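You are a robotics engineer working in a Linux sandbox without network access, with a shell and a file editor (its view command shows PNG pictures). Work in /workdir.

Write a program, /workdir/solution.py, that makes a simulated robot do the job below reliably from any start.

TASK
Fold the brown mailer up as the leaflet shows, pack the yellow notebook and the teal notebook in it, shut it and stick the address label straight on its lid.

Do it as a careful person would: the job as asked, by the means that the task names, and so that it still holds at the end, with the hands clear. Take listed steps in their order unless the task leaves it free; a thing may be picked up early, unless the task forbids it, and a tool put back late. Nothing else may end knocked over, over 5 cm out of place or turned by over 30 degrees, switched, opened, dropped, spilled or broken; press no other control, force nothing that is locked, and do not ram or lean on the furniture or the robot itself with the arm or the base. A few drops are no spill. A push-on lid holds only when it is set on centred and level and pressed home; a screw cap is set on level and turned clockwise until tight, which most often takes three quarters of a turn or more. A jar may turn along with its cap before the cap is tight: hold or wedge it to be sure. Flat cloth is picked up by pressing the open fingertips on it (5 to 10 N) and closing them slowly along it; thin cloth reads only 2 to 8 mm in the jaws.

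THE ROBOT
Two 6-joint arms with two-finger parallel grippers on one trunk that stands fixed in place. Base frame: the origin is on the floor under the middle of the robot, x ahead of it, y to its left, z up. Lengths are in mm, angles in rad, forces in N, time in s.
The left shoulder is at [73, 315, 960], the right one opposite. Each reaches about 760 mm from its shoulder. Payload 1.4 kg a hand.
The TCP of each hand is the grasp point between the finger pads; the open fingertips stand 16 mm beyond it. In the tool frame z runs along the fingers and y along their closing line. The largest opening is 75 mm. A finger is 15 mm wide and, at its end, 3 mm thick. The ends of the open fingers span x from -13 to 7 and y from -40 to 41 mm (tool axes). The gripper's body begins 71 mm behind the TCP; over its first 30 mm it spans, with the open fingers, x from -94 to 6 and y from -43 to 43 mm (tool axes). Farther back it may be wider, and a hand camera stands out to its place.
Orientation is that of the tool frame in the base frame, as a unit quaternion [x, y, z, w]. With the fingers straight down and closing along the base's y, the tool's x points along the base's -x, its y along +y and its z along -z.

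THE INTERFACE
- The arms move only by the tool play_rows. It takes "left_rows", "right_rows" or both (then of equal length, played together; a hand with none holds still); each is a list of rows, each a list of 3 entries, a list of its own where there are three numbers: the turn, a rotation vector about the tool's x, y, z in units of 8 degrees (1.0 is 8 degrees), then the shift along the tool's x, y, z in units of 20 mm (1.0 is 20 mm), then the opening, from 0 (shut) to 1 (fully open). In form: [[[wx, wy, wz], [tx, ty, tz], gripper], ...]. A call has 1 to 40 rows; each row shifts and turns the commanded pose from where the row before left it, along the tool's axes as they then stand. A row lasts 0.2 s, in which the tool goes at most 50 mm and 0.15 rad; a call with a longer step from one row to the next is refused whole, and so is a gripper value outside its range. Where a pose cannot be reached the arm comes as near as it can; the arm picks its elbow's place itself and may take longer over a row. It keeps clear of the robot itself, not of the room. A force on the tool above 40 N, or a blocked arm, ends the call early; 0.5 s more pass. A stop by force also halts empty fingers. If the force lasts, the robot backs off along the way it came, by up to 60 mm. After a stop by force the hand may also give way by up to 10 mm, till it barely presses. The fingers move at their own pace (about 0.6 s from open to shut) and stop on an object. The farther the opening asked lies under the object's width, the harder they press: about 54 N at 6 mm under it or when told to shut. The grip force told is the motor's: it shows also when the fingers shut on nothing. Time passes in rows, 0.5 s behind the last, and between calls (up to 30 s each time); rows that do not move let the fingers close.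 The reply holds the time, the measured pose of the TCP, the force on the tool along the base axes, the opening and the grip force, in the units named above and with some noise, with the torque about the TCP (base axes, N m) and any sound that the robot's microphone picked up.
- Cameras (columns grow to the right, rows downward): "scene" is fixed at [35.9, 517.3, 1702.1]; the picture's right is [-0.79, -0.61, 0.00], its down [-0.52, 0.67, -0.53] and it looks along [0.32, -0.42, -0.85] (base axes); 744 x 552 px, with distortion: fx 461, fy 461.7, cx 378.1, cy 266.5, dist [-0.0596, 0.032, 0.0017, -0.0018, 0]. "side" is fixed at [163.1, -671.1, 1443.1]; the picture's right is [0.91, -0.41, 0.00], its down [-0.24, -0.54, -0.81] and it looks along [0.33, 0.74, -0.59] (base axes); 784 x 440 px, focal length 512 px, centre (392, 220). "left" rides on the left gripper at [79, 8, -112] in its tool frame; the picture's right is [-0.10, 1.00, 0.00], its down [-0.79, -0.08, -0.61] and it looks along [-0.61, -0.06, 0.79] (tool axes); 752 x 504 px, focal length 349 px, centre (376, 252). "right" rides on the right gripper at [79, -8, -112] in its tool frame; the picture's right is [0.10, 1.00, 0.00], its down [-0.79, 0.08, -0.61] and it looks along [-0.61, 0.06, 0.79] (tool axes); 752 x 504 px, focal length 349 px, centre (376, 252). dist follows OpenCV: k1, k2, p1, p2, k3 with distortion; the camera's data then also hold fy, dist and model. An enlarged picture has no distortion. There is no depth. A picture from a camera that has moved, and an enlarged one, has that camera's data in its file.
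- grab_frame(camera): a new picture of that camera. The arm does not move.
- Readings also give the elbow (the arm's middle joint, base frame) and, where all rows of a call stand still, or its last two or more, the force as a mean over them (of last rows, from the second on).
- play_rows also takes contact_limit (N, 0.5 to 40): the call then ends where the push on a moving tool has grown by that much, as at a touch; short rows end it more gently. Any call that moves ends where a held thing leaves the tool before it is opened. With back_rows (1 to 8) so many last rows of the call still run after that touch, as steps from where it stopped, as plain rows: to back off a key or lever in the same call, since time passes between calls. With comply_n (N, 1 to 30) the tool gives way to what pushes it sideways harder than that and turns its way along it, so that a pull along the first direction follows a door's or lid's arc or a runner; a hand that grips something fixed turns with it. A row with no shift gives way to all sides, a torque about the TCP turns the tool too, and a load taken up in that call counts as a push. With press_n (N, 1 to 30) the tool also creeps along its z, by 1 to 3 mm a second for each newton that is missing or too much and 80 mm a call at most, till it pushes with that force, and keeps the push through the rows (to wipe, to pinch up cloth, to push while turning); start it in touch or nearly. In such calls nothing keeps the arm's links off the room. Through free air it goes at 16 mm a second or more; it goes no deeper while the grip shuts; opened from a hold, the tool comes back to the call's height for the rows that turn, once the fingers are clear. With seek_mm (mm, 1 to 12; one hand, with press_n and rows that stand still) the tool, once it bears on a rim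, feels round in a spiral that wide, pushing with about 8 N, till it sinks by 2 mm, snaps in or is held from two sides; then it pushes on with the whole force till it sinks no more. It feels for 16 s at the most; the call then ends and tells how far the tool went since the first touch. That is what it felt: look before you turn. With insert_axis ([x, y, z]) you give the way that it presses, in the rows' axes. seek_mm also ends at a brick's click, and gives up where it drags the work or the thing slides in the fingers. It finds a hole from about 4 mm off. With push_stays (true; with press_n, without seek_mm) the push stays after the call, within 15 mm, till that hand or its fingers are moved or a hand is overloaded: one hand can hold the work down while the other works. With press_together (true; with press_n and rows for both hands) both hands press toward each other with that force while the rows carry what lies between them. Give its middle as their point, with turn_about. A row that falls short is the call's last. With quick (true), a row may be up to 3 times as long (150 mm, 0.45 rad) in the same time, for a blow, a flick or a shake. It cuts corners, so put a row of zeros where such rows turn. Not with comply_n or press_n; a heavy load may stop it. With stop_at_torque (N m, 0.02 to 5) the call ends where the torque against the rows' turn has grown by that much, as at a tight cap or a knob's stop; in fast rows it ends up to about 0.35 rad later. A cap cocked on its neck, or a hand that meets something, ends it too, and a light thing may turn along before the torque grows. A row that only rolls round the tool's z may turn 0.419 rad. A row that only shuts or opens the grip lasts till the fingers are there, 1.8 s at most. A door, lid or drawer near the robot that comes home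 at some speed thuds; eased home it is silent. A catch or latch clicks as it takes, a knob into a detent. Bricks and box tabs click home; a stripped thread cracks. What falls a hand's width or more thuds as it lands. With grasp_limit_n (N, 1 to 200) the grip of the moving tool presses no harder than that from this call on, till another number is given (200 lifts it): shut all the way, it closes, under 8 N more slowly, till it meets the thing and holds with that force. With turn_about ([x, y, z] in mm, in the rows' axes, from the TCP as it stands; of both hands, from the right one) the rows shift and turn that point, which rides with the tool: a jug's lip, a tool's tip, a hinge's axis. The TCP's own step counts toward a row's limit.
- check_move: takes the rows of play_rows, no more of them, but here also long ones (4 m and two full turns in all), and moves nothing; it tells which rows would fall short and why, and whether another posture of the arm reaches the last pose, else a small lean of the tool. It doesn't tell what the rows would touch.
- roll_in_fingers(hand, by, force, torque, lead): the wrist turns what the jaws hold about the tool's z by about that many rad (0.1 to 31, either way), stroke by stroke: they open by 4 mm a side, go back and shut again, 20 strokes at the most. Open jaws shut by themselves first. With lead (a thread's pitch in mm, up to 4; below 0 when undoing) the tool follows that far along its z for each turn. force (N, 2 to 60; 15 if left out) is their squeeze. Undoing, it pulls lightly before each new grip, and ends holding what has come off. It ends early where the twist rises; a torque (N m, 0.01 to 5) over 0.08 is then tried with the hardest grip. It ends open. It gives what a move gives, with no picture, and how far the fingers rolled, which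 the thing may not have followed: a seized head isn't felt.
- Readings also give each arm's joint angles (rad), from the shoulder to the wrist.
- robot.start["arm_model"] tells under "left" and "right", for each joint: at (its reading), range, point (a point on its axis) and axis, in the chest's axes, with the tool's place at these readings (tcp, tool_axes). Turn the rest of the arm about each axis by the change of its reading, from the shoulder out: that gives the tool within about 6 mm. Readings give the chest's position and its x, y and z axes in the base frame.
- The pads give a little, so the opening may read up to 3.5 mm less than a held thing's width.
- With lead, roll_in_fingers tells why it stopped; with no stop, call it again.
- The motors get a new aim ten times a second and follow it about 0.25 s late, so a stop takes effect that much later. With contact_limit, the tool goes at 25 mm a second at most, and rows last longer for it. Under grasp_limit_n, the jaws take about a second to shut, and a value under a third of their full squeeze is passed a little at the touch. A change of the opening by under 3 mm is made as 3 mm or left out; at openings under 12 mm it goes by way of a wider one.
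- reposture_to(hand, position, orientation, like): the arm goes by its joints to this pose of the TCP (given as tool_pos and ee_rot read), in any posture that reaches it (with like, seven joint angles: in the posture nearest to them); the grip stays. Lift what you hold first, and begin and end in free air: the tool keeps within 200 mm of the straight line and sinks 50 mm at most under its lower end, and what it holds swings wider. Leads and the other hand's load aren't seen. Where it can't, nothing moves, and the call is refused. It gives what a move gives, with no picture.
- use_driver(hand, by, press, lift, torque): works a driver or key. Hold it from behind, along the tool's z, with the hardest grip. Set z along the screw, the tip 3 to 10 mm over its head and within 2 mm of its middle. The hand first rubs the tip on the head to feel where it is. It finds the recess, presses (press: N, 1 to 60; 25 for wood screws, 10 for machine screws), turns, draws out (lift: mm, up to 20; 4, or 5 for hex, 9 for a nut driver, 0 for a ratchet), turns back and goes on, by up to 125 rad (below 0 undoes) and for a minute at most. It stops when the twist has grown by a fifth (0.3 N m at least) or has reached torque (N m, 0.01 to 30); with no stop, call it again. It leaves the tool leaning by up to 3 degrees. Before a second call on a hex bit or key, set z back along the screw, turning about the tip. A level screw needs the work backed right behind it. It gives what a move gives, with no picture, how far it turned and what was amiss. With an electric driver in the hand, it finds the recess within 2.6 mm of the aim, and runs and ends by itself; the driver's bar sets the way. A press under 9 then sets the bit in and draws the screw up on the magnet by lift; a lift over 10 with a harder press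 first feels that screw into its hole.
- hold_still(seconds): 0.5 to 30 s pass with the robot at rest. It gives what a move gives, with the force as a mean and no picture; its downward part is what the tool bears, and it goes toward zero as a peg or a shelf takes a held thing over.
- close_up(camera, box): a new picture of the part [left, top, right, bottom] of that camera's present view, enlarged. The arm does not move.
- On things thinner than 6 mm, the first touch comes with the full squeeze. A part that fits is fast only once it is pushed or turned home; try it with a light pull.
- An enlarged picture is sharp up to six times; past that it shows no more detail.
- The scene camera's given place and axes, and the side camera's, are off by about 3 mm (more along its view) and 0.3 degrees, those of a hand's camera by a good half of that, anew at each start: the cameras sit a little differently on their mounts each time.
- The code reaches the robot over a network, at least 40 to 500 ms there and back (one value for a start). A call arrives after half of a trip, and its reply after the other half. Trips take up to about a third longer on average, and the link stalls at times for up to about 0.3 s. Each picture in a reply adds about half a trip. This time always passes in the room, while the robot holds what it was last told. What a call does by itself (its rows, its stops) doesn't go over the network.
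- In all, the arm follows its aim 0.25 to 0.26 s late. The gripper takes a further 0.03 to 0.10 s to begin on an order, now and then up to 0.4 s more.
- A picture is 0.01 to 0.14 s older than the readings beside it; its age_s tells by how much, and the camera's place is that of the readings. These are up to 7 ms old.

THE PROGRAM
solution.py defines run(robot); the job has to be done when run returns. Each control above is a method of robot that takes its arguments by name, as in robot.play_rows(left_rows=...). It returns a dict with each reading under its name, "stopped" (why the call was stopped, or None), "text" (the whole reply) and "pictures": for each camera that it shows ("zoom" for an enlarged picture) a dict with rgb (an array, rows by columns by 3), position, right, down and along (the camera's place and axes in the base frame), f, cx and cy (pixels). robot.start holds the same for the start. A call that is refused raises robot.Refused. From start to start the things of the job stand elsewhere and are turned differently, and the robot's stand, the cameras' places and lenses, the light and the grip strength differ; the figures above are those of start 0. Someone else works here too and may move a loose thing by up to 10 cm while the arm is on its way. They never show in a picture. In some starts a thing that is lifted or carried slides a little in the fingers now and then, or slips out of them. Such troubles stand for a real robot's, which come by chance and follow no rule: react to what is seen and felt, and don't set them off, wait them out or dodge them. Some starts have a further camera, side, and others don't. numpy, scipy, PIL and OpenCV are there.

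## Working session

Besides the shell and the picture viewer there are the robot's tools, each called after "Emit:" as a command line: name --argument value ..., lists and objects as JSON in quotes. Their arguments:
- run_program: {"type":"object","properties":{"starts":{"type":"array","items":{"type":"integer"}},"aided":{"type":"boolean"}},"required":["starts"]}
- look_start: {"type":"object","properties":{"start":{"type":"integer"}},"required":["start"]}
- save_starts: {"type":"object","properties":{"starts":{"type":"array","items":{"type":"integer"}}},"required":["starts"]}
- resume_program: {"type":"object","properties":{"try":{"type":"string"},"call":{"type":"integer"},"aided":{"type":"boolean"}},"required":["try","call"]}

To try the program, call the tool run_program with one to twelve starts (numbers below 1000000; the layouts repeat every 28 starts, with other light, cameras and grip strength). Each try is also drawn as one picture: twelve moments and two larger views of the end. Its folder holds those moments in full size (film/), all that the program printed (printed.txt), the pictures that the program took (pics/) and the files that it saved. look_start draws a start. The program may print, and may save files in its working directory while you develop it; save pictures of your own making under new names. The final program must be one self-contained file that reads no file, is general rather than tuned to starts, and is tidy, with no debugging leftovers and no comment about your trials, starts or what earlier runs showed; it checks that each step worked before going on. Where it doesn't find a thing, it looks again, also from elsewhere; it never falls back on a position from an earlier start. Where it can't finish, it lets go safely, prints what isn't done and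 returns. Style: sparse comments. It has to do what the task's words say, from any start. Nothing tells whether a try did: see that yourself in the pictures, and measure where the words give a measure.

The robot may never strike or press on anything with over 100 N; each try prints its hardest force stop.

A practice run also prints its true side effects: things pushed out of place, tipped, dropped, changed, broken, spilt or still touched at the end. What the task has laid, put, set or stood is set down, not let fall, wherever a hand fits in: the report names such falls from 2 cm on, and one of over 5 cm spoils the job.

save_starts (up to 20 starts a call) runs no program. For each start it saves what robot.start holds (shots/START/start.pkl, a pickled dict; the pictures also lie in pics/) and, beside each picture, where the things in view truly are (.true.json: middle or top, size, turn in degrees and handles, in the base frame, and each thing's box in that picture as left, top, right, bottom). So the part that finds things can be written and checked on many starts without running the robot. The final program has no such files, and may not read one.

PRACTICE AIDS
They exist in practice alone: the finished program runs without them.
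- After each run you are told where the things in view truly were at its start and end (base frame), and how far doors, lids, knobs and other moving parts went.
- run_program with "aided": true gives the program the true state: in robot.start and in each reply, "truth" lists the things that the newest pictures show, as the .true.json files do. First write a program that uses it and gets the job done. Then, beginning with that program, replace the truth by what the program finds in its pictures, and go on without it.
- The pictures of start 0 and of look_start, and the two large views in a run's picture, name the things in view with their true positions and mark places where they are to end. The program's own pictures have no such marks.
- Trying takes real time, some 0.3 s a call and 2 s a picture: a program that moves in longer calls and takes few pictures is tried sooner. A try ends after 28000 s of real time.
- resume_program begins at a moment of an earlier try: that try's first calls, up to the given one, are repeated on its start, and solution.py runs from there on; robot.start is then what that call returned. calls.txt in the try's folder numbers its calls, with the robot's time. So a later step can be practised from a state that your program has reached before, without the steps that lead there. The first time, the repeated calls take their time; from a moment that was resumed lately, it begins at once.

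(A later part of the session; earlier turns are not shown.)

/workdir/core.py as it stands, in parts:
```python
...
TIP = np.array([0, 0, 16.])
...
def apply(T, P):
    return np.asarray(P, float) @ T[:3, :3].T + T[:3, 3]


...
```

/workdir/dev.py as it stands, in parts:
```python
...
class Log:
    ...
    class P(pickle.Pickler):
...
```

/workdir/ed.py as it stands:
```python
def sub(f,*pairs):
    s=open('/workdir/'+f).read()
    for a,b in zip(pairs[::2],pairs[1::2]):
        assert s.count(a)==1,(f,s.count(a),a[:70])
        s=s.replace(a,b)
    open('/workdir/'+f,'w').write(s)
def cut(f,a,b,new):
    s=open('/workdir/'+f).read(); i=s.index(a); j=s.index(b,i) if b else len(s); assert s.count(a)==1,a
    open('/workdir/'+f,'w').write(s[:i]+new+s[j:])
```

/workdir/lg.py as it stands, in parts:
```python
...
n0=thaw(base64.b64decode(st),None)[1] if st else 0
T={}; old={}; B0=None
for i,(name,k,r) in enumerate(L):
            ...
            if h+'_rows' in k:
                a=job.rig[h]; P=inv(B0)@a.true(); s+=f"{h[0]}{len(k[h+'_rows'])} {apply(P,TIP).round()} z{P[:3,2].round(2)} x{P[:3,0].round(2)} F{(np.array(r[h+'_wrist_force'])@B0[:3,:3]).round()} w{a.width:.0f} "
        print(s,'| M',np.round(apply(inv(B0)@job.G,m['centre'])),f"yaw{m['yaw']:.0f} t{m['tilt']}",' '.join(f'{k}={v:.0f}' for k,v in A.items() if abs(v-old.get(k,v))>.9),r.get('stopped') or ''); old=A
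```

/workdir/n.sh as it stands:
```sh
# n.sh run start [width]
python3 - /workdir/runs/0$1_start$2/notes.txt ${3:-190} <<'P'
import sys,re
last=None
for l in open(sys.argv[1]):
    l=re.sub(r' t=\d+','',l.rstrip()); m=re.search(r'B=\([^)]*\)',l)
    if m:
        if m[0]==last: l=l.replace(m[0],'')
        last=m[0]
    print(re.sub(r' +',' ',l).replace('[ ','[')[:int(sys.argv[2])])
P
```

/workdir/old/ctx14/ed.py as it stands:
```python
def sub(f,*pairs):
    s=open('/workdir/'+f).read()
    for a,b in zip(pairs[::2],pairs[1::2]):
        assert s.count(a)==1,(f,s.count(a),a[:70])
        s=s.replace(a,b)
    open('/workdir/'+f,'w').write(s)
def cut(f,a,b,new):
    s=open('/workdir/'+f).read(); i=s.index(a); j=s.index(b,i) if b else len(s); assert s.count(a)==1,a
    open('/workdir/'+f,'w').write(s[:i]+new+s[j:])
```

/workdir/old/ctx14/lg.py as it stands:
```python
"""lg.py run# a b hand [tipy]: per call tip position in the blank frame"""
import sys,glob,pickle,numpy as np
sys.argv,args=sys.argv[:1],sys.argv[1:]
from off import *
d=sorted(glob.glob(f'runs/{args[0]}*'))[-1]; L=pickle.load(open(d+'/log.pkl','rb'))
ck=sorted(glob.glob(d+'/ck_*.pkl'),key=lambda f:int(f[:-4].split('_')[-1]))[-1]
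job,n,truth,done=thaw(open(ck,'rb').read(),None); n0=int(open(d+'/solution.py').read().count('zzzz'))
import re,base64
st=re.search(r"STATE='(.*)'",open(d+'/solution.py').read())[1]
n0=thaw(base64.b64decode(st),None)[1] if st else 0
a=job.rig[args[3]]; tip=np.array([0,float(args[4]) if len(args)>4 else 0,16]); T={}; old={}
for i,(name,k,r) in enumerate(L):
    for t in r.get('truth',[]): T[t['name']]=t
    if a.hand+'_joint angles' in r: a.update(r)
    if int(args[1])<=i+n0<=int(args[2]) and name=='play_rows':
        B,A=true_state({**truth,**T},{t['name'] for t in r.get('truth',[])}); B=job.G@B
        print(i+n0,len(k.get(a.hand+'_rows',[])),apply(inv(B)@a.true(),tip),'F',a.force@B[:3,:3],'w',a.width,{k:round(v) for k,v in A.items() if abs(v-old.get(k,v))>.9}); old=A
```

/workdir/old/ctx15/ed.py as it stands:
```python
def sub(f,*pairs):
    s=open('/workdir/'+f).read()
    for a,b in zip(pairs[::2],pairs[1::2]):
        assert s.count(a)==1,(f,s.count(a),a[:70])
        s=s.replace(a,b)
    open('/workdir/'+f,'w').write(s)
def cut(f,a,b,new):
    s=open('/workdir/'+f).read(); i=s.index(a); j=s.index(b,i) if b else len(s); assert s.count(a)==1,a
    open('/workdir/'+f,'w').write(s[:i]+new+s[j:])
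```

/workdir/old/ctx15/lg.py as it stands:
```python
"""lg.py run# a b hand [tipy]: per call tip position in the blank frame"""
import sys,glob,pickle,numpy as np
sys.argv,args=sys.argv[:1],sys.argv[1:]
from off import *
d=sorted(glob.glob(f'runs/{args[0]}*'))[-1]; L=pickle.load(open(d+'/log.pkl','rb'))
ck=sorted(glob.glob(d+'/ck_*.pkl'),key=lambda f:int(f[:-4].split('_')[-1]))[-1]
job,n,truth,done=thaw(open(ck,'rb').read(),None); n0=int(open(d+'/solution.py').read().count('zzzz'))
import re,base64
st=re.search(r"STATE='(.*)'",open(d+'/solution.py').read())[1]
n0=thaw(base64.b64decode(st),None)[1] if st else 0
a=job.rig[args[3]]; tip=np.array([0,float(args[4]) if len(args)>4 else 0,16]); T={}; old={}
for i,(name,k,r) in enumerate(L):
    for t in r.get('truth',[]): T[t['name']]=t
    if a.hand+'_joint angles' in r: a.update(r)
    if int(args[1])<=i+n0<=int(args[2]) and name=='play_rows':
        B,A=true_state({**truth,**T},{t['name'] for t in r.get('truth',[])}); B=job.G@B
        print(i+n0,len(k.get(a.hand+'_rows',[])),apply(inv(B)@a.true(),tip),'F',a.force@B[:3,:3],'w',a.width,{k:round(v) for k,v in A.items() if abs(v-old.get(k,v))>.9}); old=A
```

```bash
cd /workdir; bash n.sh 70 26 200 | sed -n 86,175p | cut -c1-200
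```

```text
== fold a side wall 0 #223 real=723 cpu=70
settle [429.5 -59.6 31. ] 28856 -> [355 60 310] 76 401
fit left [-6.3 -18. -2.1 19.2] 20.0
fit right [0. 0. 0. 12.] 20.0
glance 65/67
gripped #227 B=(430.8,-60.7,31.1) front=97 back=80 |r e=[-2. -1.2 -2.2] F=[0.1 0.4 1.2] w=3
look q=0.89 n=559 risc err: #233 B=(355.5,52.9,-49.9) front=86
settle [356.3 53. -49.8] 69 -> None 56 402
fit right [135.8 29. 203.7 0.1] 19.6
fit right [126.9 19.8 214.5 0.2] 20.0
fit left [-54.3 -26.5 31.6 24.9 302.9] 6.9
 [236] left hand ou .. ed as far as the arm can: row 12 (row 12: the arm would meet the robot's body; short by 13.0 mm and 0.035 rad)
ear #240 B=(356.2,52.3,-49.7) bearR=144 |r e=[0.8 3.2 2.1] F=[-0.8 0.9 -0.6] w=0
ear #244 B=(356.6,52.1,-49.8) front=81 fearR=151 bearR=84 |r e=[0.9 -6.4 -1. ] F=[-0.8 -0.1 -0.1] w=0
look q=0.90 n=460 risi err: x+1.8 #248 B=(356.5,51.9,-49.9) fearR=89
fit right [90. 20. 240.] 20.0
straight #250 B=(358.2,53.1,-48.8) front=92 |r e=[2.6 8.6 3.9] F=[0. 2.1 0.7] w=0
fit right [82.4 32.8 188.5] 20.0
straight #253 B=(358.1,53.0,-48.8) front=86 back=92 lid=9 |r e=[0.1 -0.6 -0.6] F=[-0.1 0. -0.9] w=0
look q=0.87 n=495 risc err: tuck-2.2 #257 B=(358.2,52.7,-48.6) back=88 lid=2
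pried #261 front=81 fearR=133 |r e=[-37.3 -5.1 1.5] F=[-0.9 -0.2 1.2] w=75
pried #265 B=(358.3,52.5,-48.6) fearR=89 |r e=[-20.5 -5.6 -1.3] F=[-0.5 0.3 -0.5] w=75
look q=0.91 n=541 risc err: #270 B=(358.9,52.5,-48.5)
resync right 1 [-4.6 -5.5 -7.2]
pried #275 B=(359.2,52.4,-48.6) outerR=8 topR=12 innerR=12 |r e=[-6. -1.6 10.3] F=[-6.9 1.6 -5.7] w=75
pried #279 B=(359.2,52.2,-48.8) outerR=0 topR=-0 innerR=-0 |r e=[-24.6 1.1 6.3] F=[-0.1 0.3 -4.2] w=74
look q=0.85 n=389 risi err: #283 B=(359.2,52.3,-48.8)
resync right 1 [8.3 1. 6. ]
pried #288 B=(359.2,52.2,-48.8) front=77 fearR=140 |r e=[-46.1 -4.2 6.1] F=[0.3 -0.6 1.6] w=74
pried #292 front=75 fearR=89 |r e=[-30. -3.9 0.8] F=[1.2 -0.6 1. ] w=74
resync right 1 [-3.2 1.3 10.9]
look q=0.83 n=443 risi err: x+1.9 fearR+20.7 #298 B=(359.2,51.7,-48.6) fearR=66
resync right 2 [-2.1 -0.2 -5.6]
pried #303 outerR=7 topR=6 innerR=6 |r e=[-2.1 -1.6 -4.1] F=[-6.7 -0.1 1.5] w=75
pried #307 outerR=24 topR=14 innerR=13 |r e=[-2. -2. -4.9] F=[-4.3 0.2 0.9] w=75
look q=0.82 n=370 risi err: x+2.0 y+1.2 fearR+20.7 #311 outerR=9 topR=1 innerR=1
resync right 3 [-0.8 1.4 -3.6]
under #313 B=(359.3,51.7,-48.6) |r e=[6.4 -1. -2.4] F=[-0.7 0.1 1.7] w=0 |l e=[-3.5 1.3 -3.5] F=[0.3 -0.3 -14.9] w=0
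sweep 30 lag 2 rho 95/91 R 1.8 #314 B=(359.5,51.7,-48.5) outerR=23 topR=8 innerR=7
sweep 48 lag 2 rho 94/88 R 2.2 #315 B=(359.8,52.1,-48.1) outerR=36 topR=12 innerR=11
sweep 65 lag -4 rho 87/88 R 2.7 #316 fearR=81 outerR=63 topR=9 innerR=8 bearR=86
sweep 89 lag -3 rho 78/82 R 2.0 #317 fearR=89 outerR=88 topR=7 innerR=6 bearR=89
sweep 90 lag -2 rho 78/81 R 1.5 #318 
rolled #320 front=77 fearR=98 outerR=91 topR=54 innerR=45 |r e=[1.6 -3.3 -0.8] F=[-1.1 1.4 -4.6] w=50
wiped #321 front=79 fearR=92 back=86 topR=45 innerR=98 |r e=[-0.4 4.7 14.6] F=[0. 3.9 -8.1] w=28
tilt 0 0 #323 front=82 fearR=90 topR=55 innerR=123 |r e=[-1.8 5.8 10.4] F=[-0.2 1.4 -3.6] w=9
tilt 0 -3 #324 topR=58 innerR=121 |r e=[0.5 6.5 11.1] F=[-0.3 1.1 -0.6] w=8
tilt 6 0 #325 topR=60 innerR=120 |r e=[-1.2 6. 9.9] F=[1.7 2.1 -4.2] w=9
tilt 12 5 #326 B=(360.1,52.1,-48.0) topR=63 innerR=117 |r e=[-2.6 5.4 8.5] F=[2. 1.4 -7.3] w=12
tilt 12 12 #327 |r e=[-2.9 3.1 6.6] F=[1.7 2.2 -15.4] w=12
tilt 17 3 #328 front=83 topR=68 innerR=112 |r e=[-2.9 5.5 8.7] F=[2.3 0.7 -3.3] w=14
tilt 20 10 #329 topR=69 innerR=111 |r e=[-3.8 4.6 7.2] F=[1.7 0.9 -10.5] w=15
ridge #334 B=(360.3,52.1,-47.9) front=87 fearR=86 outerR=40 topR=42 innerR=84 bearR=85 |r e=[-1.5 -5.6 -5.6] F=[0.2 -0.7 -13.4] w=0
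resync left 1 [0.9 2.8 -1.2]
look q=0.83 n=533 risc unsure err: x+2.6 tuck-2.0 fearR+2.9 topR+15.4 innerR-14.5 #342 B=(361.0,51.3,-48.0) front=86 fearR=83 back=87 outerR=42 topR=38 innerR=70
resync left 2 [-3.5 -1.6 -2.8]
look q=0.87 n=766 riscle unsure err: x+1.5 y+1.8 tuck-2.0 topR-15.5 innerR+14.3 #345 
== fold a side wall 1 #345 real=1190 cpu=103
settle [362.6 53.1 -48.1] 90 -> [370 60 300] 49 297
fit left [0. 0. 0. 12.] 20.0
resync left 3 [-0.2 -1.2 0.5]
gripped #349 B=(363.4,54.0,-47.8 z764 t2) front=92 fearR=89 back=85 |l e=[-1.7 -0.2 2. ] F=[0.1 -0.4 -1.1] w=3
look q=0.81 n=487 lesc err: x-0.9 tuck-3.4 bearR-3.6 innerR+13.8 wingR-2.1 #355 B=(372.2,60.2,-59.3) front=86 fearR=83
settle [371.3 60. -59.3] 43 -> None 30 298
fit left [-52.2 -19.9 67.2 25.2 308.2] 14.1
resync right 7 [-4.3 -0.7 -6.7]
rolled #362 B=(372.2,60.3,-59.3) front=85 fearR=86 outerR=65 |r e=[3. -8.7 -6.5] F=[-1.5 1. -3.5] w=52
wiped #363 fearR=84 outerR=56 topR=35 innerR=87 |r e=[14.1 -8.7 24.5] F=[-2.6 12.3 -20.6] w=49
tilt 0 0 #365 B=(372.6,60.5,-59.0) front=86 outerR=55 topR=36 innerR=86 |r e=[6.6 -7.5 24.7] F=[-2.3 12.7 -20.6] w=49
tilt 0 -3 #366 |r e=[6.7 -6.6 25. ] F=[-2.4 12.5 -17. ] w=49
tilt 6 0 #367 B=(374.1,61.5,-57.9) back=86 topR=38 innerR=84 |r e=[6.2 -3.2 22.6] F=[-0.2 9.2 -14.7] w=49
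 [368] stopped in r .. stopped in row 4 (right hand): the held thing left the tool; the commanded pose is now the measured one
tilt 12 5 #369 B=(382.2,61.4,-58.0) front=65 fearR=82 back=85 outerR=75 topR=28 innerR=24 bearR=87 |r e=[11.8 -0. 9.4] F=[-0.6 4.1 -12.5] w=18
tilt 12 12 #370 |r e=[11.6 -1.1 7.9] F=[-0.9 3.8 -19.2] w=18
tilt 17 3 #371 B=(382.2,60.9,-58.1) fearR=84 outerR=80 innerR=23 |r e=[8.8 0.8 11.4] F=[-0.3 3.2 -8.2] w=17
tilt 20 10 #372 fearR=86 outerR=83 bearR=88 |r e=[6.4 0.1 10. ] F=[0.1 3.6 -16. ] w=17
ridge #377 B=(379.5,59.3,-59.9) front=69 fearR=82 back=84 outerR=-0 topR=43 innerR=60 bearR=84 |r e=[47.5 -11.6 -20.4] F=[-8.5 -4.8 -6.6] w=2
resync right 1 [-0.2 0.2 -3.3]
resync left 3 [2.3 -1.1 3.6]
look q=0.06 n=371 lesc unsure err: x-46.7 y+135.3 yaw-26.0 front+16.3 back-2.3 tuck-5.1 bearR-3.8 outerR+65.4 topR+52.6 innerR+85.4 wingR-2.1 #385 B=(283.2,-257.8,-82.1 z868 t33) outerL=2 fearR=83 out
look q=0.08 n=506 lescle unsure err: x-31.3 y+142.8 yaw-2.5 front+24.9 back-8.2 lid+5.3 tuck+65.5 bearR-3.8 outerR+62.0 topR+52.6 innerR+85.4 wingR-68.1 #387 B=(282.7,-257.8,-82.2 z868 t33)
resync right 2 [1.6 -5.8 -2. ]
look q=0.03 n=788 scleri unsure err: x+92.0 y-62.7 yaw+9.9 front+11.6 back+2.1 tuck-2.9 bearR-3.8 outerR+72.0 topR+60.2 innerR+104.3 wingR-3.2 #390 B=(286.2,112.2,-66.3 z843 t25) front=74 outerR=17 to
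look q=0.01 n=718 lerile unsure err: x+81.4 y-50.1 yaw+7.2 front+11.8 tuck-3.2 bearR-3.8 outerR+72.0 topR+60.2 innerR+104.3 #392 B=(286.4,112.2,-66.2 z844 t25)
look q=0.13 n=536 rilele unsure err: x+36.7 y+84.6 yaw-104.8 front+2.4 back-36.5 tuck+7.0 bearR-3.7 outerR+82.5 topR+60.2 innerR+104.4 wingR-2.1 #394 
STUCK the mailer is not in sight
```

```bash
cd /workdir; bash n.sh 70 13 200 | sed -n 111,153p | cut -c1-200
```

```text
== fold a side wall 0 #247 real=677 cpu=54
settle [406. -74.1 -87.3] 333 -> [400 -120 260] 22 37
fit left [4.9 -13.1 -5. 9.6] 20.0
glance 60/77 y-1.4
gripped #251 B=(408.0,-76.1,-86.9 z764 t2) front=92 |l e=[-0.6 2. 4.2] F=[0.6 -0.5 -2.1] w=3
look q=0.87 n=560 lesc err: x+1.4 #257 B=(404.7,-121.2,-99.7)
settle [406.1 -121.3 -99.7] 22 -> None 9 38
fit left [127. 31.2 201.7 0. ] 17.5
fit left [130. 22. 208. 0.3] 20.0
fit right [-46.9 -27.5 47.1 27. 260. ] 14.2
ear #264 B=(405.1,-121.0,-99.4) back=89 bearL=149 |l e=[-0.5 4.8 2.4] F=[1.1 0.9 -1. ] w=0
ear #268 bearL=87 fearL=151 |l e=[-1.2 -4.6 0.8] F=[1.6 0.3 -1.4] w=0
look q=0.84 n=489 lesc err: #272 fearL=88
pried #276 B=(405.1,-121.1,-99.4) |l e=[38.1 4.1 11.5] F=[1. 0.4 -0.4] w=75
pried #280 outerL=1 fearL=34 |l e=[23. 1.1 5. ] F=[-0.3 0.1 0.2] w=75
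look q=0.85 n=540 lesc err: x+1.7 fearL+52.4 #285 B=(405.1,-121.0,-99.4)
pried #289 B=(405.1,-121.1,-99.4) outerL=3 topL=11 innerL=11 fearL=54 |l e=[2.4 -2.1 1.4] F=[6.9 0.4 -0.2] w=75
pried #293 outerL=0 topL=16 innerL=-1 front=88 fearL=51 |l e=[17.4 -1. 2.9] F=[0.6 0.1 0.5] w=75
look q=0.84 n=541 lesc err: x+2.0 fearL+52.5 #298 B=(405.1,-121.0,-99.4) fearL=34
under #300 |l e=[-2.1 -0.5 -1.1] F=[0.1 -0. 0.3] w=0 |r e=[3. -4. -2.1] F=[-2.3 0.1 -17.5] w=0
sweep 26 lag -0 rho 97/97 R 1.8 #301 outerL=4 topL=33 innerL=8
sweep 46 lag -7 rho 98/95 R 1.7 #302 B=(405.1,-121.1,-99.4) outerL=0 topL=18 innerL=-1
sweep 74 lag -0 rho 91/90 R 0.3 #303 
sweep 90 lag -2 rho 83/81 R 0.2 #304 
rolled #306 B=(405.1,-120.9,-99.4) |l e=[-0.3 -10.9 -11.6] F=[0. 0.6 -1.1] w=52
wiped #307 |l e=[-3. -5.9 -4.2] F=[-0.1 0.2 -0.5] w=31
tilt 0 0 #309 |l e=[0. -3.7 -3.7] F=[0.6 0.3 -0.5] w=0
tilt 0 -3 #310 |l e=[8.6 8. 12.1] F=[0.3 0.7 -1. ] w=0
tilt 6 0 #311 |l e=[0.8 1.2 2.3] F=[-0.2 0.2 -0.2] w=0
tilt 12 5 #312 |l e=[-2. -7.8 -8. ] F=[-0.4 0.2 -3.1] w=0
tilt 12 12 #313 |l e=[-1.2 -9. -9.4] F=[-0.6 -0.2 -9.2] w=0
tilt 17 3 #314 |l e=[-2.2 -7.1 -7.3] F=[-0.1 0.9 -2. ] w=0
tilt 20 10 #315 |l e=[-0.2 -8.7 -9.8] F=[-0.5 0.2 -7.1] w=0
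ridge #320 B=(405.3,-120.6,-99.4) fearL=-42 |l e=[-28.2 -47.8 -49.2] F=[-0.3 -0.8 -2.5] w=0
look q=0.82 n=540 risc unsure err: y+2.6 #326 B=(405.4,-120.5,-99.5) fearL=-9
look q=0.75 n=921 riscle unsure err: x+1.9 y+1.1 fearL+95.4 topL+58.9 innerL+4.3 #328 B=(405.3,-120.7,-99.4)
== fold a side wall 1 #328 real=972 cpu=81
settle [407.2 -119.6 -99.8] 22 -> None 12 8
fit left [116.1 24.4 228. 0.2] 2.8
Trying again to fold a side wall: there is no room for the left hand.
look q=0.71 n=614 lesc err: x+1.9 fearL+95.3 topL+59.0 innerL+4.4 #334 
== fold a side wall 2 #334 real=997 cpu=94
settle [407.2 -120.4 -99.9] 22 -> None 12 9
```

```bash
cd /workdir; python - <<'E'
from ed import *
sub('lg.py',"{apply(P,TIP).round()} z{P[:3,2].round(2)} x{P[:3,0].round(2)} F","{apply(P,TIP+tipy*a.width/2*Y).round(1)} \"+(f\"z{P[:3,2].round(2)} x{P[:3,0].round(2)}\" if not tipy else '')+f\" F","T={}; old={}","tipy=float(args[3]) if len(args)>3 else 0\nT={}; old={}")
E
python lg.py 070_start27 227 236 -1; python lg.py 070_start26 258 266 -1; python lg.py 070_start26 271 280 -1;  python lg.py 070_start13 273 294 1; grep -h -A0 pried runs/07*_start{12,21}/notes.txt runs/066*/notes.txt | grep -v 'pried [0-9]' | grep -v 'back=' | sed 's/B=([^)]*)//' | cut -c1-130
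```

```text
227 t=616.0 r30 [206.5 -39.3  24.7]  F[ 0. -1. -1.] w75  | M [-0.  0. -0.] yaw-89 t0  
228 t=617.8 r6 [207.3 -45.9  -2.2]  F[0. 1. 7.] w75  | M [-0.  0. -0.] yaw-89 t0  
229 t=620.9 r12 [197.8 -44.5  -0.9]  F[7. 0. 1.] w75  | M [-0.  0. -0.] yaw-89 t0  
230 t=623.9 r12 [158.4 -32.7  29.5]  F[-0.  1. -0.] w75  | M [-0.  0. -0.] yaw-89 t0 front=83 
231 t=625.9 r7 [205.8 -39.4   9.7]  F[-3.  5. -1.] w75  | M [-0.  0. -0.] yaw-89 t0 front=80 fearR=25 
232 t=627.4 r4 [206.4 -43.7  -2.3]  F[0. 1. 6.] w75  | M [-0.  0. -0.] yaw-89 t0 fearR=19 
233 t=630.4 r12 [198.  -42.1  -0.7]  F[ 9. -3.  0.] w75  | M [-0.  0. -0.] yaw-89 t0 fearR=22 
234 t=635.0 r20 [174.2 -41.6  62.1]  F[ 3. -0. -1.] w75  | M [-0.  0. -0.] yaw-89 t0 front=71 outerR=26 topR=15 innerR=13 fearR=51 
235 t=636.8 r6 [205.2 -41.1  25.4]  F[-2.  4. -1.] w75  | M [-0.  0. -0.] yaw-89 t0 outerR=10 topR=1 innerR=1 fearR=33 
236 t=638.1 r3 [205.4 -41.7  55.9]  F[-1.  2. -2.] w75  | M [-0.  0. -0.] yaw-89 t0 fearR=44 
258 t=800.7 r22 [206.  -40.1  22.9]  F[-0. -2.  1.] w75  | M [-0.  0. -0.] yaw-49 t0  
259 t=802.9 r6 [205.2 -42.7  -3.2]  F[ 0. -1.  6.] w75  | M [-0.  0. -0.] yaw-49 t0  
260 t=806.2 r12 [198.4 -44.   -2.3]  F[ 8.  2. -1.] w75  | M [-0.  0. -0.] yaw-49 t0  
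261 t=809.6 r12 [158.8 -44.5  20.1]  F[ 2.  5. -1.] w75  | M [-0.  0. -0.] yaw-49 t0 front=81 fearR=133 
262 t=812.0 r7 [210.9 -40.5  10.2]  F[-2. -4.  1.] w75  | M [-0.  0. -0.] yaw-49 t0 fearR=89 
263 t=813.8 r4 [208.9 -45.7  -3.6]  F[0. 0. 6.] w75  | M [ 0. -0. -0.] yaw-49 t0  
264 t=817.2 r12 [198.5 -45.1  -1.7]  F[ 7.  0. -0.] w75  | M [ 0. -0. -0.] yaw-49 t0  
265 t=822.2 r20 [158.2 -45.5  57. ]  F[ 1. -1. -1.] w75  | M [ 0. -0. -0.] yaw-49 t0  
266 t=824.3 r6 [206.7 -41.7  26.1]  F[-1. -2.  2.] w75  | M [ 0. -0. -0.] yaw-49 t0  
271 t=839.0 r14 [203.5 -43.8  21.4]  F[ 1.  3. -1.] w74  | M [ 0. -0. -0.] yaw-49 t0  
272 t=840.3 r2 [204.8 -35.9  30.2]  F[ 0. -1.  0.] w74  | M [ 0. -0. -0.] yaw-49 t0  
273 t=842.5 r6 [203.1 -41.1  -3.1]  F[-0. -2.  4.] w74  | M [ 0. -0. -0.] yaw-49 t0  
274 t=845.8 r12 [197.6 -41.5   3.7]  F[ 7. -3. -1.] w75  | M [ 0. -0. -0.] yaw-49 t0 outerR=2 topR=2 innerR=1 
275 t=849.1 r12 [190.  -41.5  32.5]  F[ 6. -1.  0.] w75  | M [ 0. -0. -0.] yaw-49 t0 outerR=8 topR=12 innerR=12 
276 t=851.5 r7 [208.3 -34.5  17.2]  F[-3. -5.  2.] w74  | M [ 0. -0. -0.] yaw-49 t0 outerR=-0 topR=0 innerR=1 
277 t=853.4 r4 [204.2 -41.9  -2.8]  F[2. 2. 5.] w74  | M [ 0. -0. -0.] yaw-49 t0  
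278 t=856.8 r12 [197.8 -42.4   0.1]  F[ 7. -1. -1.] w75  | M [ 0. -0. -0.] yaw-49 t0 outerR=1 
279 t=861.8 r20 [152.7 -38.1  64. ]  F[ 1.  0. -2.] w74  | M [ 0. -0. -0.] yaw-49 t0  
280 t=863.9 r6 [206.2 -32.1  32.9]  F[-3. -8.  0.] w74  | M [ 0. -0. -0.] yaw-49 t0  
273 t=701.3 l17 [-209.2  -38.9   27.4]  F[-0.  0.  1.] w75  | M [ 0. -0. -0.] yaw-100 t0  
274 t=703.0 l6 [-209.6  -42.9   -1.1]  F[-1.  1.  6.] w75  | M [ 0. -0. -0.] yaw-100 t0  
275 t=706.0 l12 [-198.6  -41.7    0.7]  F[-8. -3.  1.] w75  | M [ 0. -0. -0.] yaw-100 t0  
276 t=709.0 l12 [-158.2  -33.    29.6]  F[-1.  1. -1.] w75  | M [ 0. -0. -0.] yaw-100 t0  
277 t=711.0 l7 [-208.   -37.4    8.1]  F[ 2.  3. -1.] w75  | M [ 0. -0. -0.] yaw-100 t0 fearL=14 
278 t=712.4 l4 [-211.   -40.5   -1.1]  F[1. 4. 8.] w74  | M [ 0. -0. -0.] yaw-100 t0 fearL=9 
279 t=715.5 l12 [-198.6  -39.7    1.4]  F[-4.  3.  1.] w75  | M [ 0. -0. -0.] yaw-100 t0 fearL=11 
280 t=720.0 l20 [-156.   -37.1   62.8]  F[-0. -1. -1.] w75  | M [ 0. -0. -0.] yaw-100 t0 topL=-1 innerL=-1 fearL=34 
281 t=721.8 l6 [-205.4  -39.1   26.5]  F[ 2.  3. -2.] w75  | M [ 0. -0. -0.] yaw-100 t0 fearL=15 
282 t=723.0 l3 [-207.8  -39.7   55. ]  F[-2. -7. -1.] w75  | M [ 0. -0. -0.] yaw-100 t0 fearL=34 
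283 t=725.9 l8 [-128.3  -44.9  174.5]  F[ 1.  1. -0.] w0  | M [ 0. -0. -0.] yaw-100 t0  
286 t=729.6 l10 [-206.3  -38.7   26.5]  F[-2. -3.  1.] w75  | M [ 0. -0. -0.] yaw-100 t0 fearL=37 
287 t=731.4 l6 [-207.1  -39.1   -0.7]  F[2. 3. 8.] w75  | M [ 0. -0. -0.] yaw-100 t0 fearL=50 
288 t=734.4 l12 [-198.9  -39.1    0.6]  F[-8. -2.  0.] w75  | M [ 0. -0. -0.] yaw-100 t0 fearL=54 
289 t=737.4 l12 [-194.7  -39.5   23.9]  F[-8.  1. -1.] w75  | M [ 0. -0. -0.] yaw-100 t0 outerL=3 topL=11 innerL=11 
290 t=739.3 l7 [-211.1  -40.1    7.3]  F[ 2.  2. -1.] w75  | M [ 0. -0. -0.] yaw-100 t0 outerL=1 topL=1 innerL=1 fearL=51 
291 t=740.8 l4 [-210.2  -40.5   -1.4]  F[-2. -5.  6.] w75  | M [ 0. -0. -0.] yaw-100 t0  
292 t=743.8 l12 [-198.5  -40.     0.1]  F[-7. -1.  0.] w75  | M [ 0. -0. -0.] yaw-100 t0 fearL=55 
293 t=748.4 l20 [-161.4  -38.    61.5]  F[-1.  2. -1.] w75  | M [ 0. -0. -0.] yaw-100 t0 topL=16 innerL=-1 front=88 fearL=51 
294 t=750.1 l6 [-206.1  -37.9   24.2]  F[ 3.  4. -2.] w75  | M [ 0. -0. -0.] yaw-100 t0 fearL=19 
--
--
--
pried #219  front=83 fearR=111 topR=1 innerR=1 |r e=[-32.4   5.    7.8] F=[-0.4 -0.2  1.5] w=75
pried #223  fearR=87 outerR=26 topR=14 innerR=13 |r e=[-2.7 -2.7 -0.3] F=[-3.5  0.2  0.1] w=75
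--
pried #284  outerL=6 topL=9 innerL=8 |l e=[ 2.5 -1.   2.9] F=[ 7.2  0.6 -1.7] w=75
pried #288  outerL=26 topL=13 innerL=11 |l e=[ 2.3 -1.9  0.4] F=[ 3.3  0.2 -0.4] w=75
--
--
--
--
pried #255  outerR=4 topR=9 innerR=8 |r e=[-1.4 -2.4  1.9] F=[-7.2  0.5 -0.9] w=75
pried #259  outerR=26 topR=13 innerR=12 |r e=[-2.6 -3.7  0.4] F=[-3.7  0.2  0.2] w=75
--
pried #319  topL=8 innerL=8 outerL=4 |l e=[-0.3 -2.   1.6] F=[ 7.2  0.4 -0.9] w=75
pried #323  topL=14 innerL=12 outerL=25 |l e=[ 1.5 -2.3  0.4] F=[ 3.6  0.3 -0.5] w=75
--
--
--
--
pried #224  innerR=7 topR=8 outerR=5 |r e=[-0.4 -1.1  0.8] F=[-7.   0.5 -1. ] w=75
pried #228  innerR=12 topR=13 outerR=26 |r e=[-0.8  0.  -0.8] F=[-3.3 -0.2  0.8] w=75
--
pried #290  innerL=7 topL=8 outerL=6 |l e=[ 1.7 -2.3  0.2] F=[ 6.8  0.5 -0.3] w=75
pried #294  innerL=12 topL=13 outerL=27 |l e=[ 2.7 -3.2 -0.8] F=[ 3.1  0.5 -0.2] w=75
--
--
--
--
pried #318  outerR=5 topR=8 innerR=8 |r e=[ 0.3 -2.   0.3] F=[-7.4  0.6 -0.9] w=75
pried #322  outerR=26 topR=14 innerR=13 |r e=[-2.  -1.6 -0.5] F=[-3.7  0.4 -1. ] w=75
--
pried #563   |l e=[49.4 16.8 20.8] F=[-1.9 -1.1  0. ] w=75
pried #567  fearL=54 |l e=[30.1 10.8 13.6] F=[-1.8 -1.1 -0.7] w=75
--
pried #576  fearL=71 |l e=[48.4 17.4 20. ] F=[-2.1 -1.4  0.4] w=75
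pried #580  fearL=52 |l e=[29.8 10.5 11.5] F=[-1.9 -1.4  0.7] w=75
--
pried #589  fearL=69 |l e=[46.8 18.1 19.1] F=[-1.7 -1.3 -0.1] w=75
pried #593  fearL=48 topL=2 |l e=[28.4 11.  10.5] F=[-1.9 -1.2  0.4] w=75
--
pried #602  fearL=65 |l e=[47.1 17.7 20.3] F=[-1.5 -1.2 -0.2] w=75
pried #606  fearL=48 |l e=[29.  10.4 11.9] F=[-1.9 -1.3  0.2] w=75
--
--
--
pried #271  fearR=111 front=83 |r e=[-29.6  -1.1   5. ] F=[-1.   0.3  0.7] w=75
pried #275  fearR=88 |r e=[-16.1  -0.1   0.6] F=[-0.3 -0.   0.7] w=75
--
pried #284  innerR=8 topR=8 outerR=6 |r e=[-2.3 -3.2  0.4] F=[-6.7  0.4 -0.2] w=75
pried #288  innerR=12 topR=13 outerR=27 |r e=[-3.8 -1.9 -0.5] F=[-3.3  0.4 -1.2] w=75
--
pried #349  outerL=7 topL=10 innerL=9 |l e=[ 3.1 -2.4  4.7] F=[ 6.7  0.7 -1.6] w=75
pried #353  outerL=28 topL=13 innerL=12 |l e=[ 4.2 -1.3  1.8] F=[ 2.5 -0.4  0.9] w=75
--
--
--
pried #212  front=80 topR=1 innerR=1 fearR=113 |r e=[-32.3  -3.5   1.2] F=[-0.8 -0.1  2.8] w=75
pried #216  outerR=27 topR=14 innerR=12 fearR=88 |r e=[-4.7 -3.3 -1.2] F=[-3.3  0.3 -0.2] w=75
--
pried #277  innerL=7 topL=8 outerL=6 |l e=[ 2.4 -2.9  1.2] F=[6.8 0.3 0.4] w=75
pried #281  innerL=12 topL=13 outerL=26 |l e=[ 3.5 -2.9  0.8] F=[ 3.1 -0.1  0.3] w=75
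--
--
--
--
--
--
```

```bash
cd /workdir; ls runs/070_start20/pics | tail -22 | tr '\n' ' '; echo; grep -h 'pried [0-9]' runs/06[3-9]*/notes.txt runs/070*/notes.txt | sed 's/B=([^)]*)//' | cut -c1-110; grep -c 'lift the front wall 1' runs/0[67]*/notes.txt | grep -v ':0'; grep -h 'pried #' runs/066*/notes.txt runs/070*/notes.txt | sed 's/B=([^)]*)//' | grep -v -E 'outer|fear|topL|topR' | cut -c1-110
```

```text
131_left.json 131_left.png 132_zoom.json 132_zoom.png 136_right.json 136_right.png 153_left.json 153_left.png 154_zoom.json 154_zoom.png 179_right.json 179_right.png 180_zoom.json 180_zoom.png 182_right.json 182_right.png 185_right.json 185_right.png 187_right.json 187_right.png 190_right.json 190_right.png 
pried 8.3 #110  front=39 |r e=[ 0.2  0.1 -4.3] F=[  0.7   2.4 -17.8] w=58
pried 9.2 #310  front=35 |r e=[-2.8  2.8 -4.6] F=[  0.2   2.4 -18.9] w=57
pried 9.1 #96  front=40 |l e=[ 3.   1.8 -5. ] F=[ -0.5   1.6 -18.4] w=59
pried 0.0 #101  front=14 |r e=[-1.2  1.3 -6.7] F=[  0.    1.9 -18.2] w=51
pried 10.0 #141  front=42 |r e=[ 0.8  2.5 -3.7] F=[  0.7   1.3 -19.8] w=61
pried 8.7 #97  front=40 |r e=[-1.   2.6 -5.7] F=[  1.    2.2 -18. ] w=59
pried 8.1 #160  front=39 |l e=[ 2.3  0.2 -2.4] F=[ -0.8   1.9 -19.3] w=57
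pried 0.0 #129  front=15 |r e=[-1.   2.5 -6.5] F=[ -0.    1.9 -18.1] w=53
pried 7.9 #90  front=40 |r e=[-2.6  1.8 -5.9] F=[  0.2   1.8 -18.2] w=58
pried 9.6 #95  front=41 |l e=[ 1.5  1.9 -4.9] F=[ -0.6   1.2 -19.9] w=60
pried 7.9 #98  front=41 |r e=[-0.3  3.3 -3.5] F=[  1.1   1.8 -18.5] w=61
pried 7.8 #104  front=40 |l e=[ 1.9  0.1 -1. ] F=[ -0.8   1.5 -20.5] w=57
pried 8.9 #100  front=41 |r e=[-2.4  4.5 -6.1] F=[  0.6   1.6 -18. ] w=61
pried 4.1 #100  front=40 |r e=[-4.1  4.5 -6.1] F=[  0.6   1.2 -18.4] w=61
runs/063_start1/notes.txt:1
pried #111  back=5 lid=6 |r e=[ 0.9 -4.   0.6] F=[-0.4 -6.  -0.4] w=75
pried #115  back=-0 lid=0 tuck=1 |r e=[ -7.7 -18.9   0.9] F=[ 0.6 -0.5 -1.2] w=75
pried #124  back=5 lid=6 |r e=[ 0.8 -4.8  0.7] F=[-0.3 -6.3  0.3] w=75
pried #128  back=24 lid=15 tuck=3 |r e=[-1.1 -4.2 -0.9] F=[ 0.2 -3.4 -1.8] w=75
pried #116  back=5 lid=6 |l e=[ 3.3 -7.   2.4] F=[-0.1 -6.2 -0.3] w=75
pried #120  back=-0 lid=0 tuck=1 |l e=[  8.  -20.5   3. ] F=[-0.4 -0.3 -0.7] w=75
pried #129  back=6 lid=6 |l e=[ 3.4 -6.4  2.7] F=[-0.1 -6.4 -0.7] w=75
pried #133  back=24 lid=15 tuck=3 |l e=[ 0.9 -6.8  0.1] F=[-0.1 -2.6 -0.3] w=75
pried #563   |l e=[49.4 16.8 20.8] F=[-1.9 -1.1  0. ] w=75
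pried #157  lid=6 back=5 |l e=[ 2.6 -4.6  0.6] F=[-0.3 -6.2  1. ] w=75
pried #161  tuck=3 lid=15 back=24 |l e=[ 1.9 -4.5 -0.1] F=[-0.3 -3.4 -1.5] w=75
pried #112  lid=7 back=6 |l e=[ 3.2 -6.1  2.4] F=[-0.  -6.   0.1] w=75
pried #116  tuck=3 lid=14 back=26 |l e=[ 3.4 -6.6 -0.3] F=[-0.3 -2.8 -1.2] w=75
pried #260  back=5 lid=6 |r e=[ 1.8 -4.3  0.6] F=[-0.4 -6.   0.3] w=75
pried #264  back=-0 lid=0 tuck=1 |r e=[ -5.5 -19.4   3.3] F=[ 0.2 -0.2 -0.1] w=75
pried #273  back=5 lid=6 |r e=[ 0.6 -3.8  0.7] F=[-0.3 -5.8  0.5] w=75
pried #277  back=25 lid=15 tuck=3 |r e=[ 1.9 -4.5  1.5] F=[-0.3 -3.4 -1.8] w=75
pried #144  lid=6 back=5 |l e=[ 2.8 -6.8  1.1] F=[ 0.1 -6.2  0.1] w=75
pried #148  lid=0 back=-0 |l e=[  7.4 -23.3   4.3] F=[-0.3  0.3 -0.1] w=75
pried #157  lid=6 back=6 |l e=[ 0.2 -6.   1.5] F=[ 0.3 -5.9  1. ] w=75
pried #161  tuck=3 lid=15 back=24 |l e=[-0.1 -5.3 -1.6] F=[ 0.1 -2.7  0.2] w=75
pried #105  back=5 lid=6 |l e=[ 1.5 -5.5  1.5] F=[ 0.1 -6.   0.6] w=75
pried #109  back=-0 lid=0 |l e=[  8.5 -23.2   5. ] F=[-0.3 -0.4 -1.8] w=75
pried #118  back=6 lid=6 |l e=[ 2.3 -5.6  1.8] F=[-0.2 -6.1  1. ] w=75
pried #122  back=24 lid=15 tuck=3 |l e=[ 0.2 -5.  -0.3] F=[ 0.3 -2.5 -0.9] w=75
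pried #110  lid=6 back=6 |r e=[ 0.2 -4.7  2.1] F=[-0.2 -6.  -0.4] w=75
pried #114  tuck=3 lid=15 back=24 |r e=[ 1.8 -4.2 -0.6] F=[-0.4 -2.7  0.5] w=75
pried #276   |l e=[38.1  4.1 11.5] F=[ 1.   0.4 -0.4] w=75
pried #113  lid=7 back=6 |l e=[ 3.1 -5.7  2. ] F=[-0.  -6.1 -0.1] w=75
pried #117  tuck=3 lid=14 back=26 |l e=[ 1.6 -8.6  1. ] F=[ 0.1 -2.3 -1.1] w=75
pried #135  back=5 lid=6 |r e=[ 1.5 -4.4  0.9] F=[-0.5 -6.2 -0. ] w=75
pried #139  back=-0 lid=0 |r e=[ -6.9 -18.2   3.7] F=[ 0.5 -0.3 -0. ] w=75
pried #148  back=5 lid=6 |r e=[ 0.2 -4.8  1.1] F=[-0.3 -5.8  1. ] w=75
pried #152  back=24 lid=15 tuck=3 |r e=[ 1.1 -4.9  0.5] F=[-0.1 -3.   0.2] w=75
pried #115  back=5 lid=6 |l e=[ 1.6 -6.5  1.1] F=[ 0.1 -5.7  2.7] w=75
pried #119  back=0 lid=0 |l e=[  7.1 -25.4   2.9] F=[-0.   0.6  1.4] w=75
pried #128  back=6 lid=6 |l e=[ 0.7 -6.4  2.3] F=[ 0.5 -5.8  1.1] w=75
pried #132  back=-0 lid=0 |l e=[  6.5 -25.2   5.1] F=[ 0.1  0.3 -0.2] w=74
pried #141  back=6 lid=6 |l e=[-0.5 -5.1  0.9] F=[ 0.8 -5.8  0.5] w=75
pried #145  back=-0 lid=0 tuck=1 |l e=[  6.7 -24.8   3.6] F=[-0.   0.9  1.7] w=75
pried #154  back=5 lid=6 |l e=[ 1.9 -5.7 -1.1] F=[ 0.1 -5.7  3.3] w=75
pried #158  back=23 lid=15 tuck=3 |l e=[ 0.5 -2.9 -4.2] F=[ 0.3 -2.3  2.3] w=75
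pried #116  lid=6 back=5 |l e=[ 3.3 -5.6  2. ] F=[-0.  -6.1 -0.5] w=75
pried #120  lid=0 back=-0 |l e=[  8.  -22.    5.8] F=[-0.4 -0.1 -0.9] w=75
pried #129  lid=6 back=6 |l e=[ 4.4 -5.3  3.3] F=[-0.3 -6.7 -1.2] w=75
pried #133  tuck=3 lid=15 back=24 |l e=[ 2.9 -5.1 -0.3] F=[-0.4 -3.  -0.4] w=75
pried #230  front=83 |r e=[-35.9   6.7  11.5] F=[-0.7  0.3 -0.1] w=75
```

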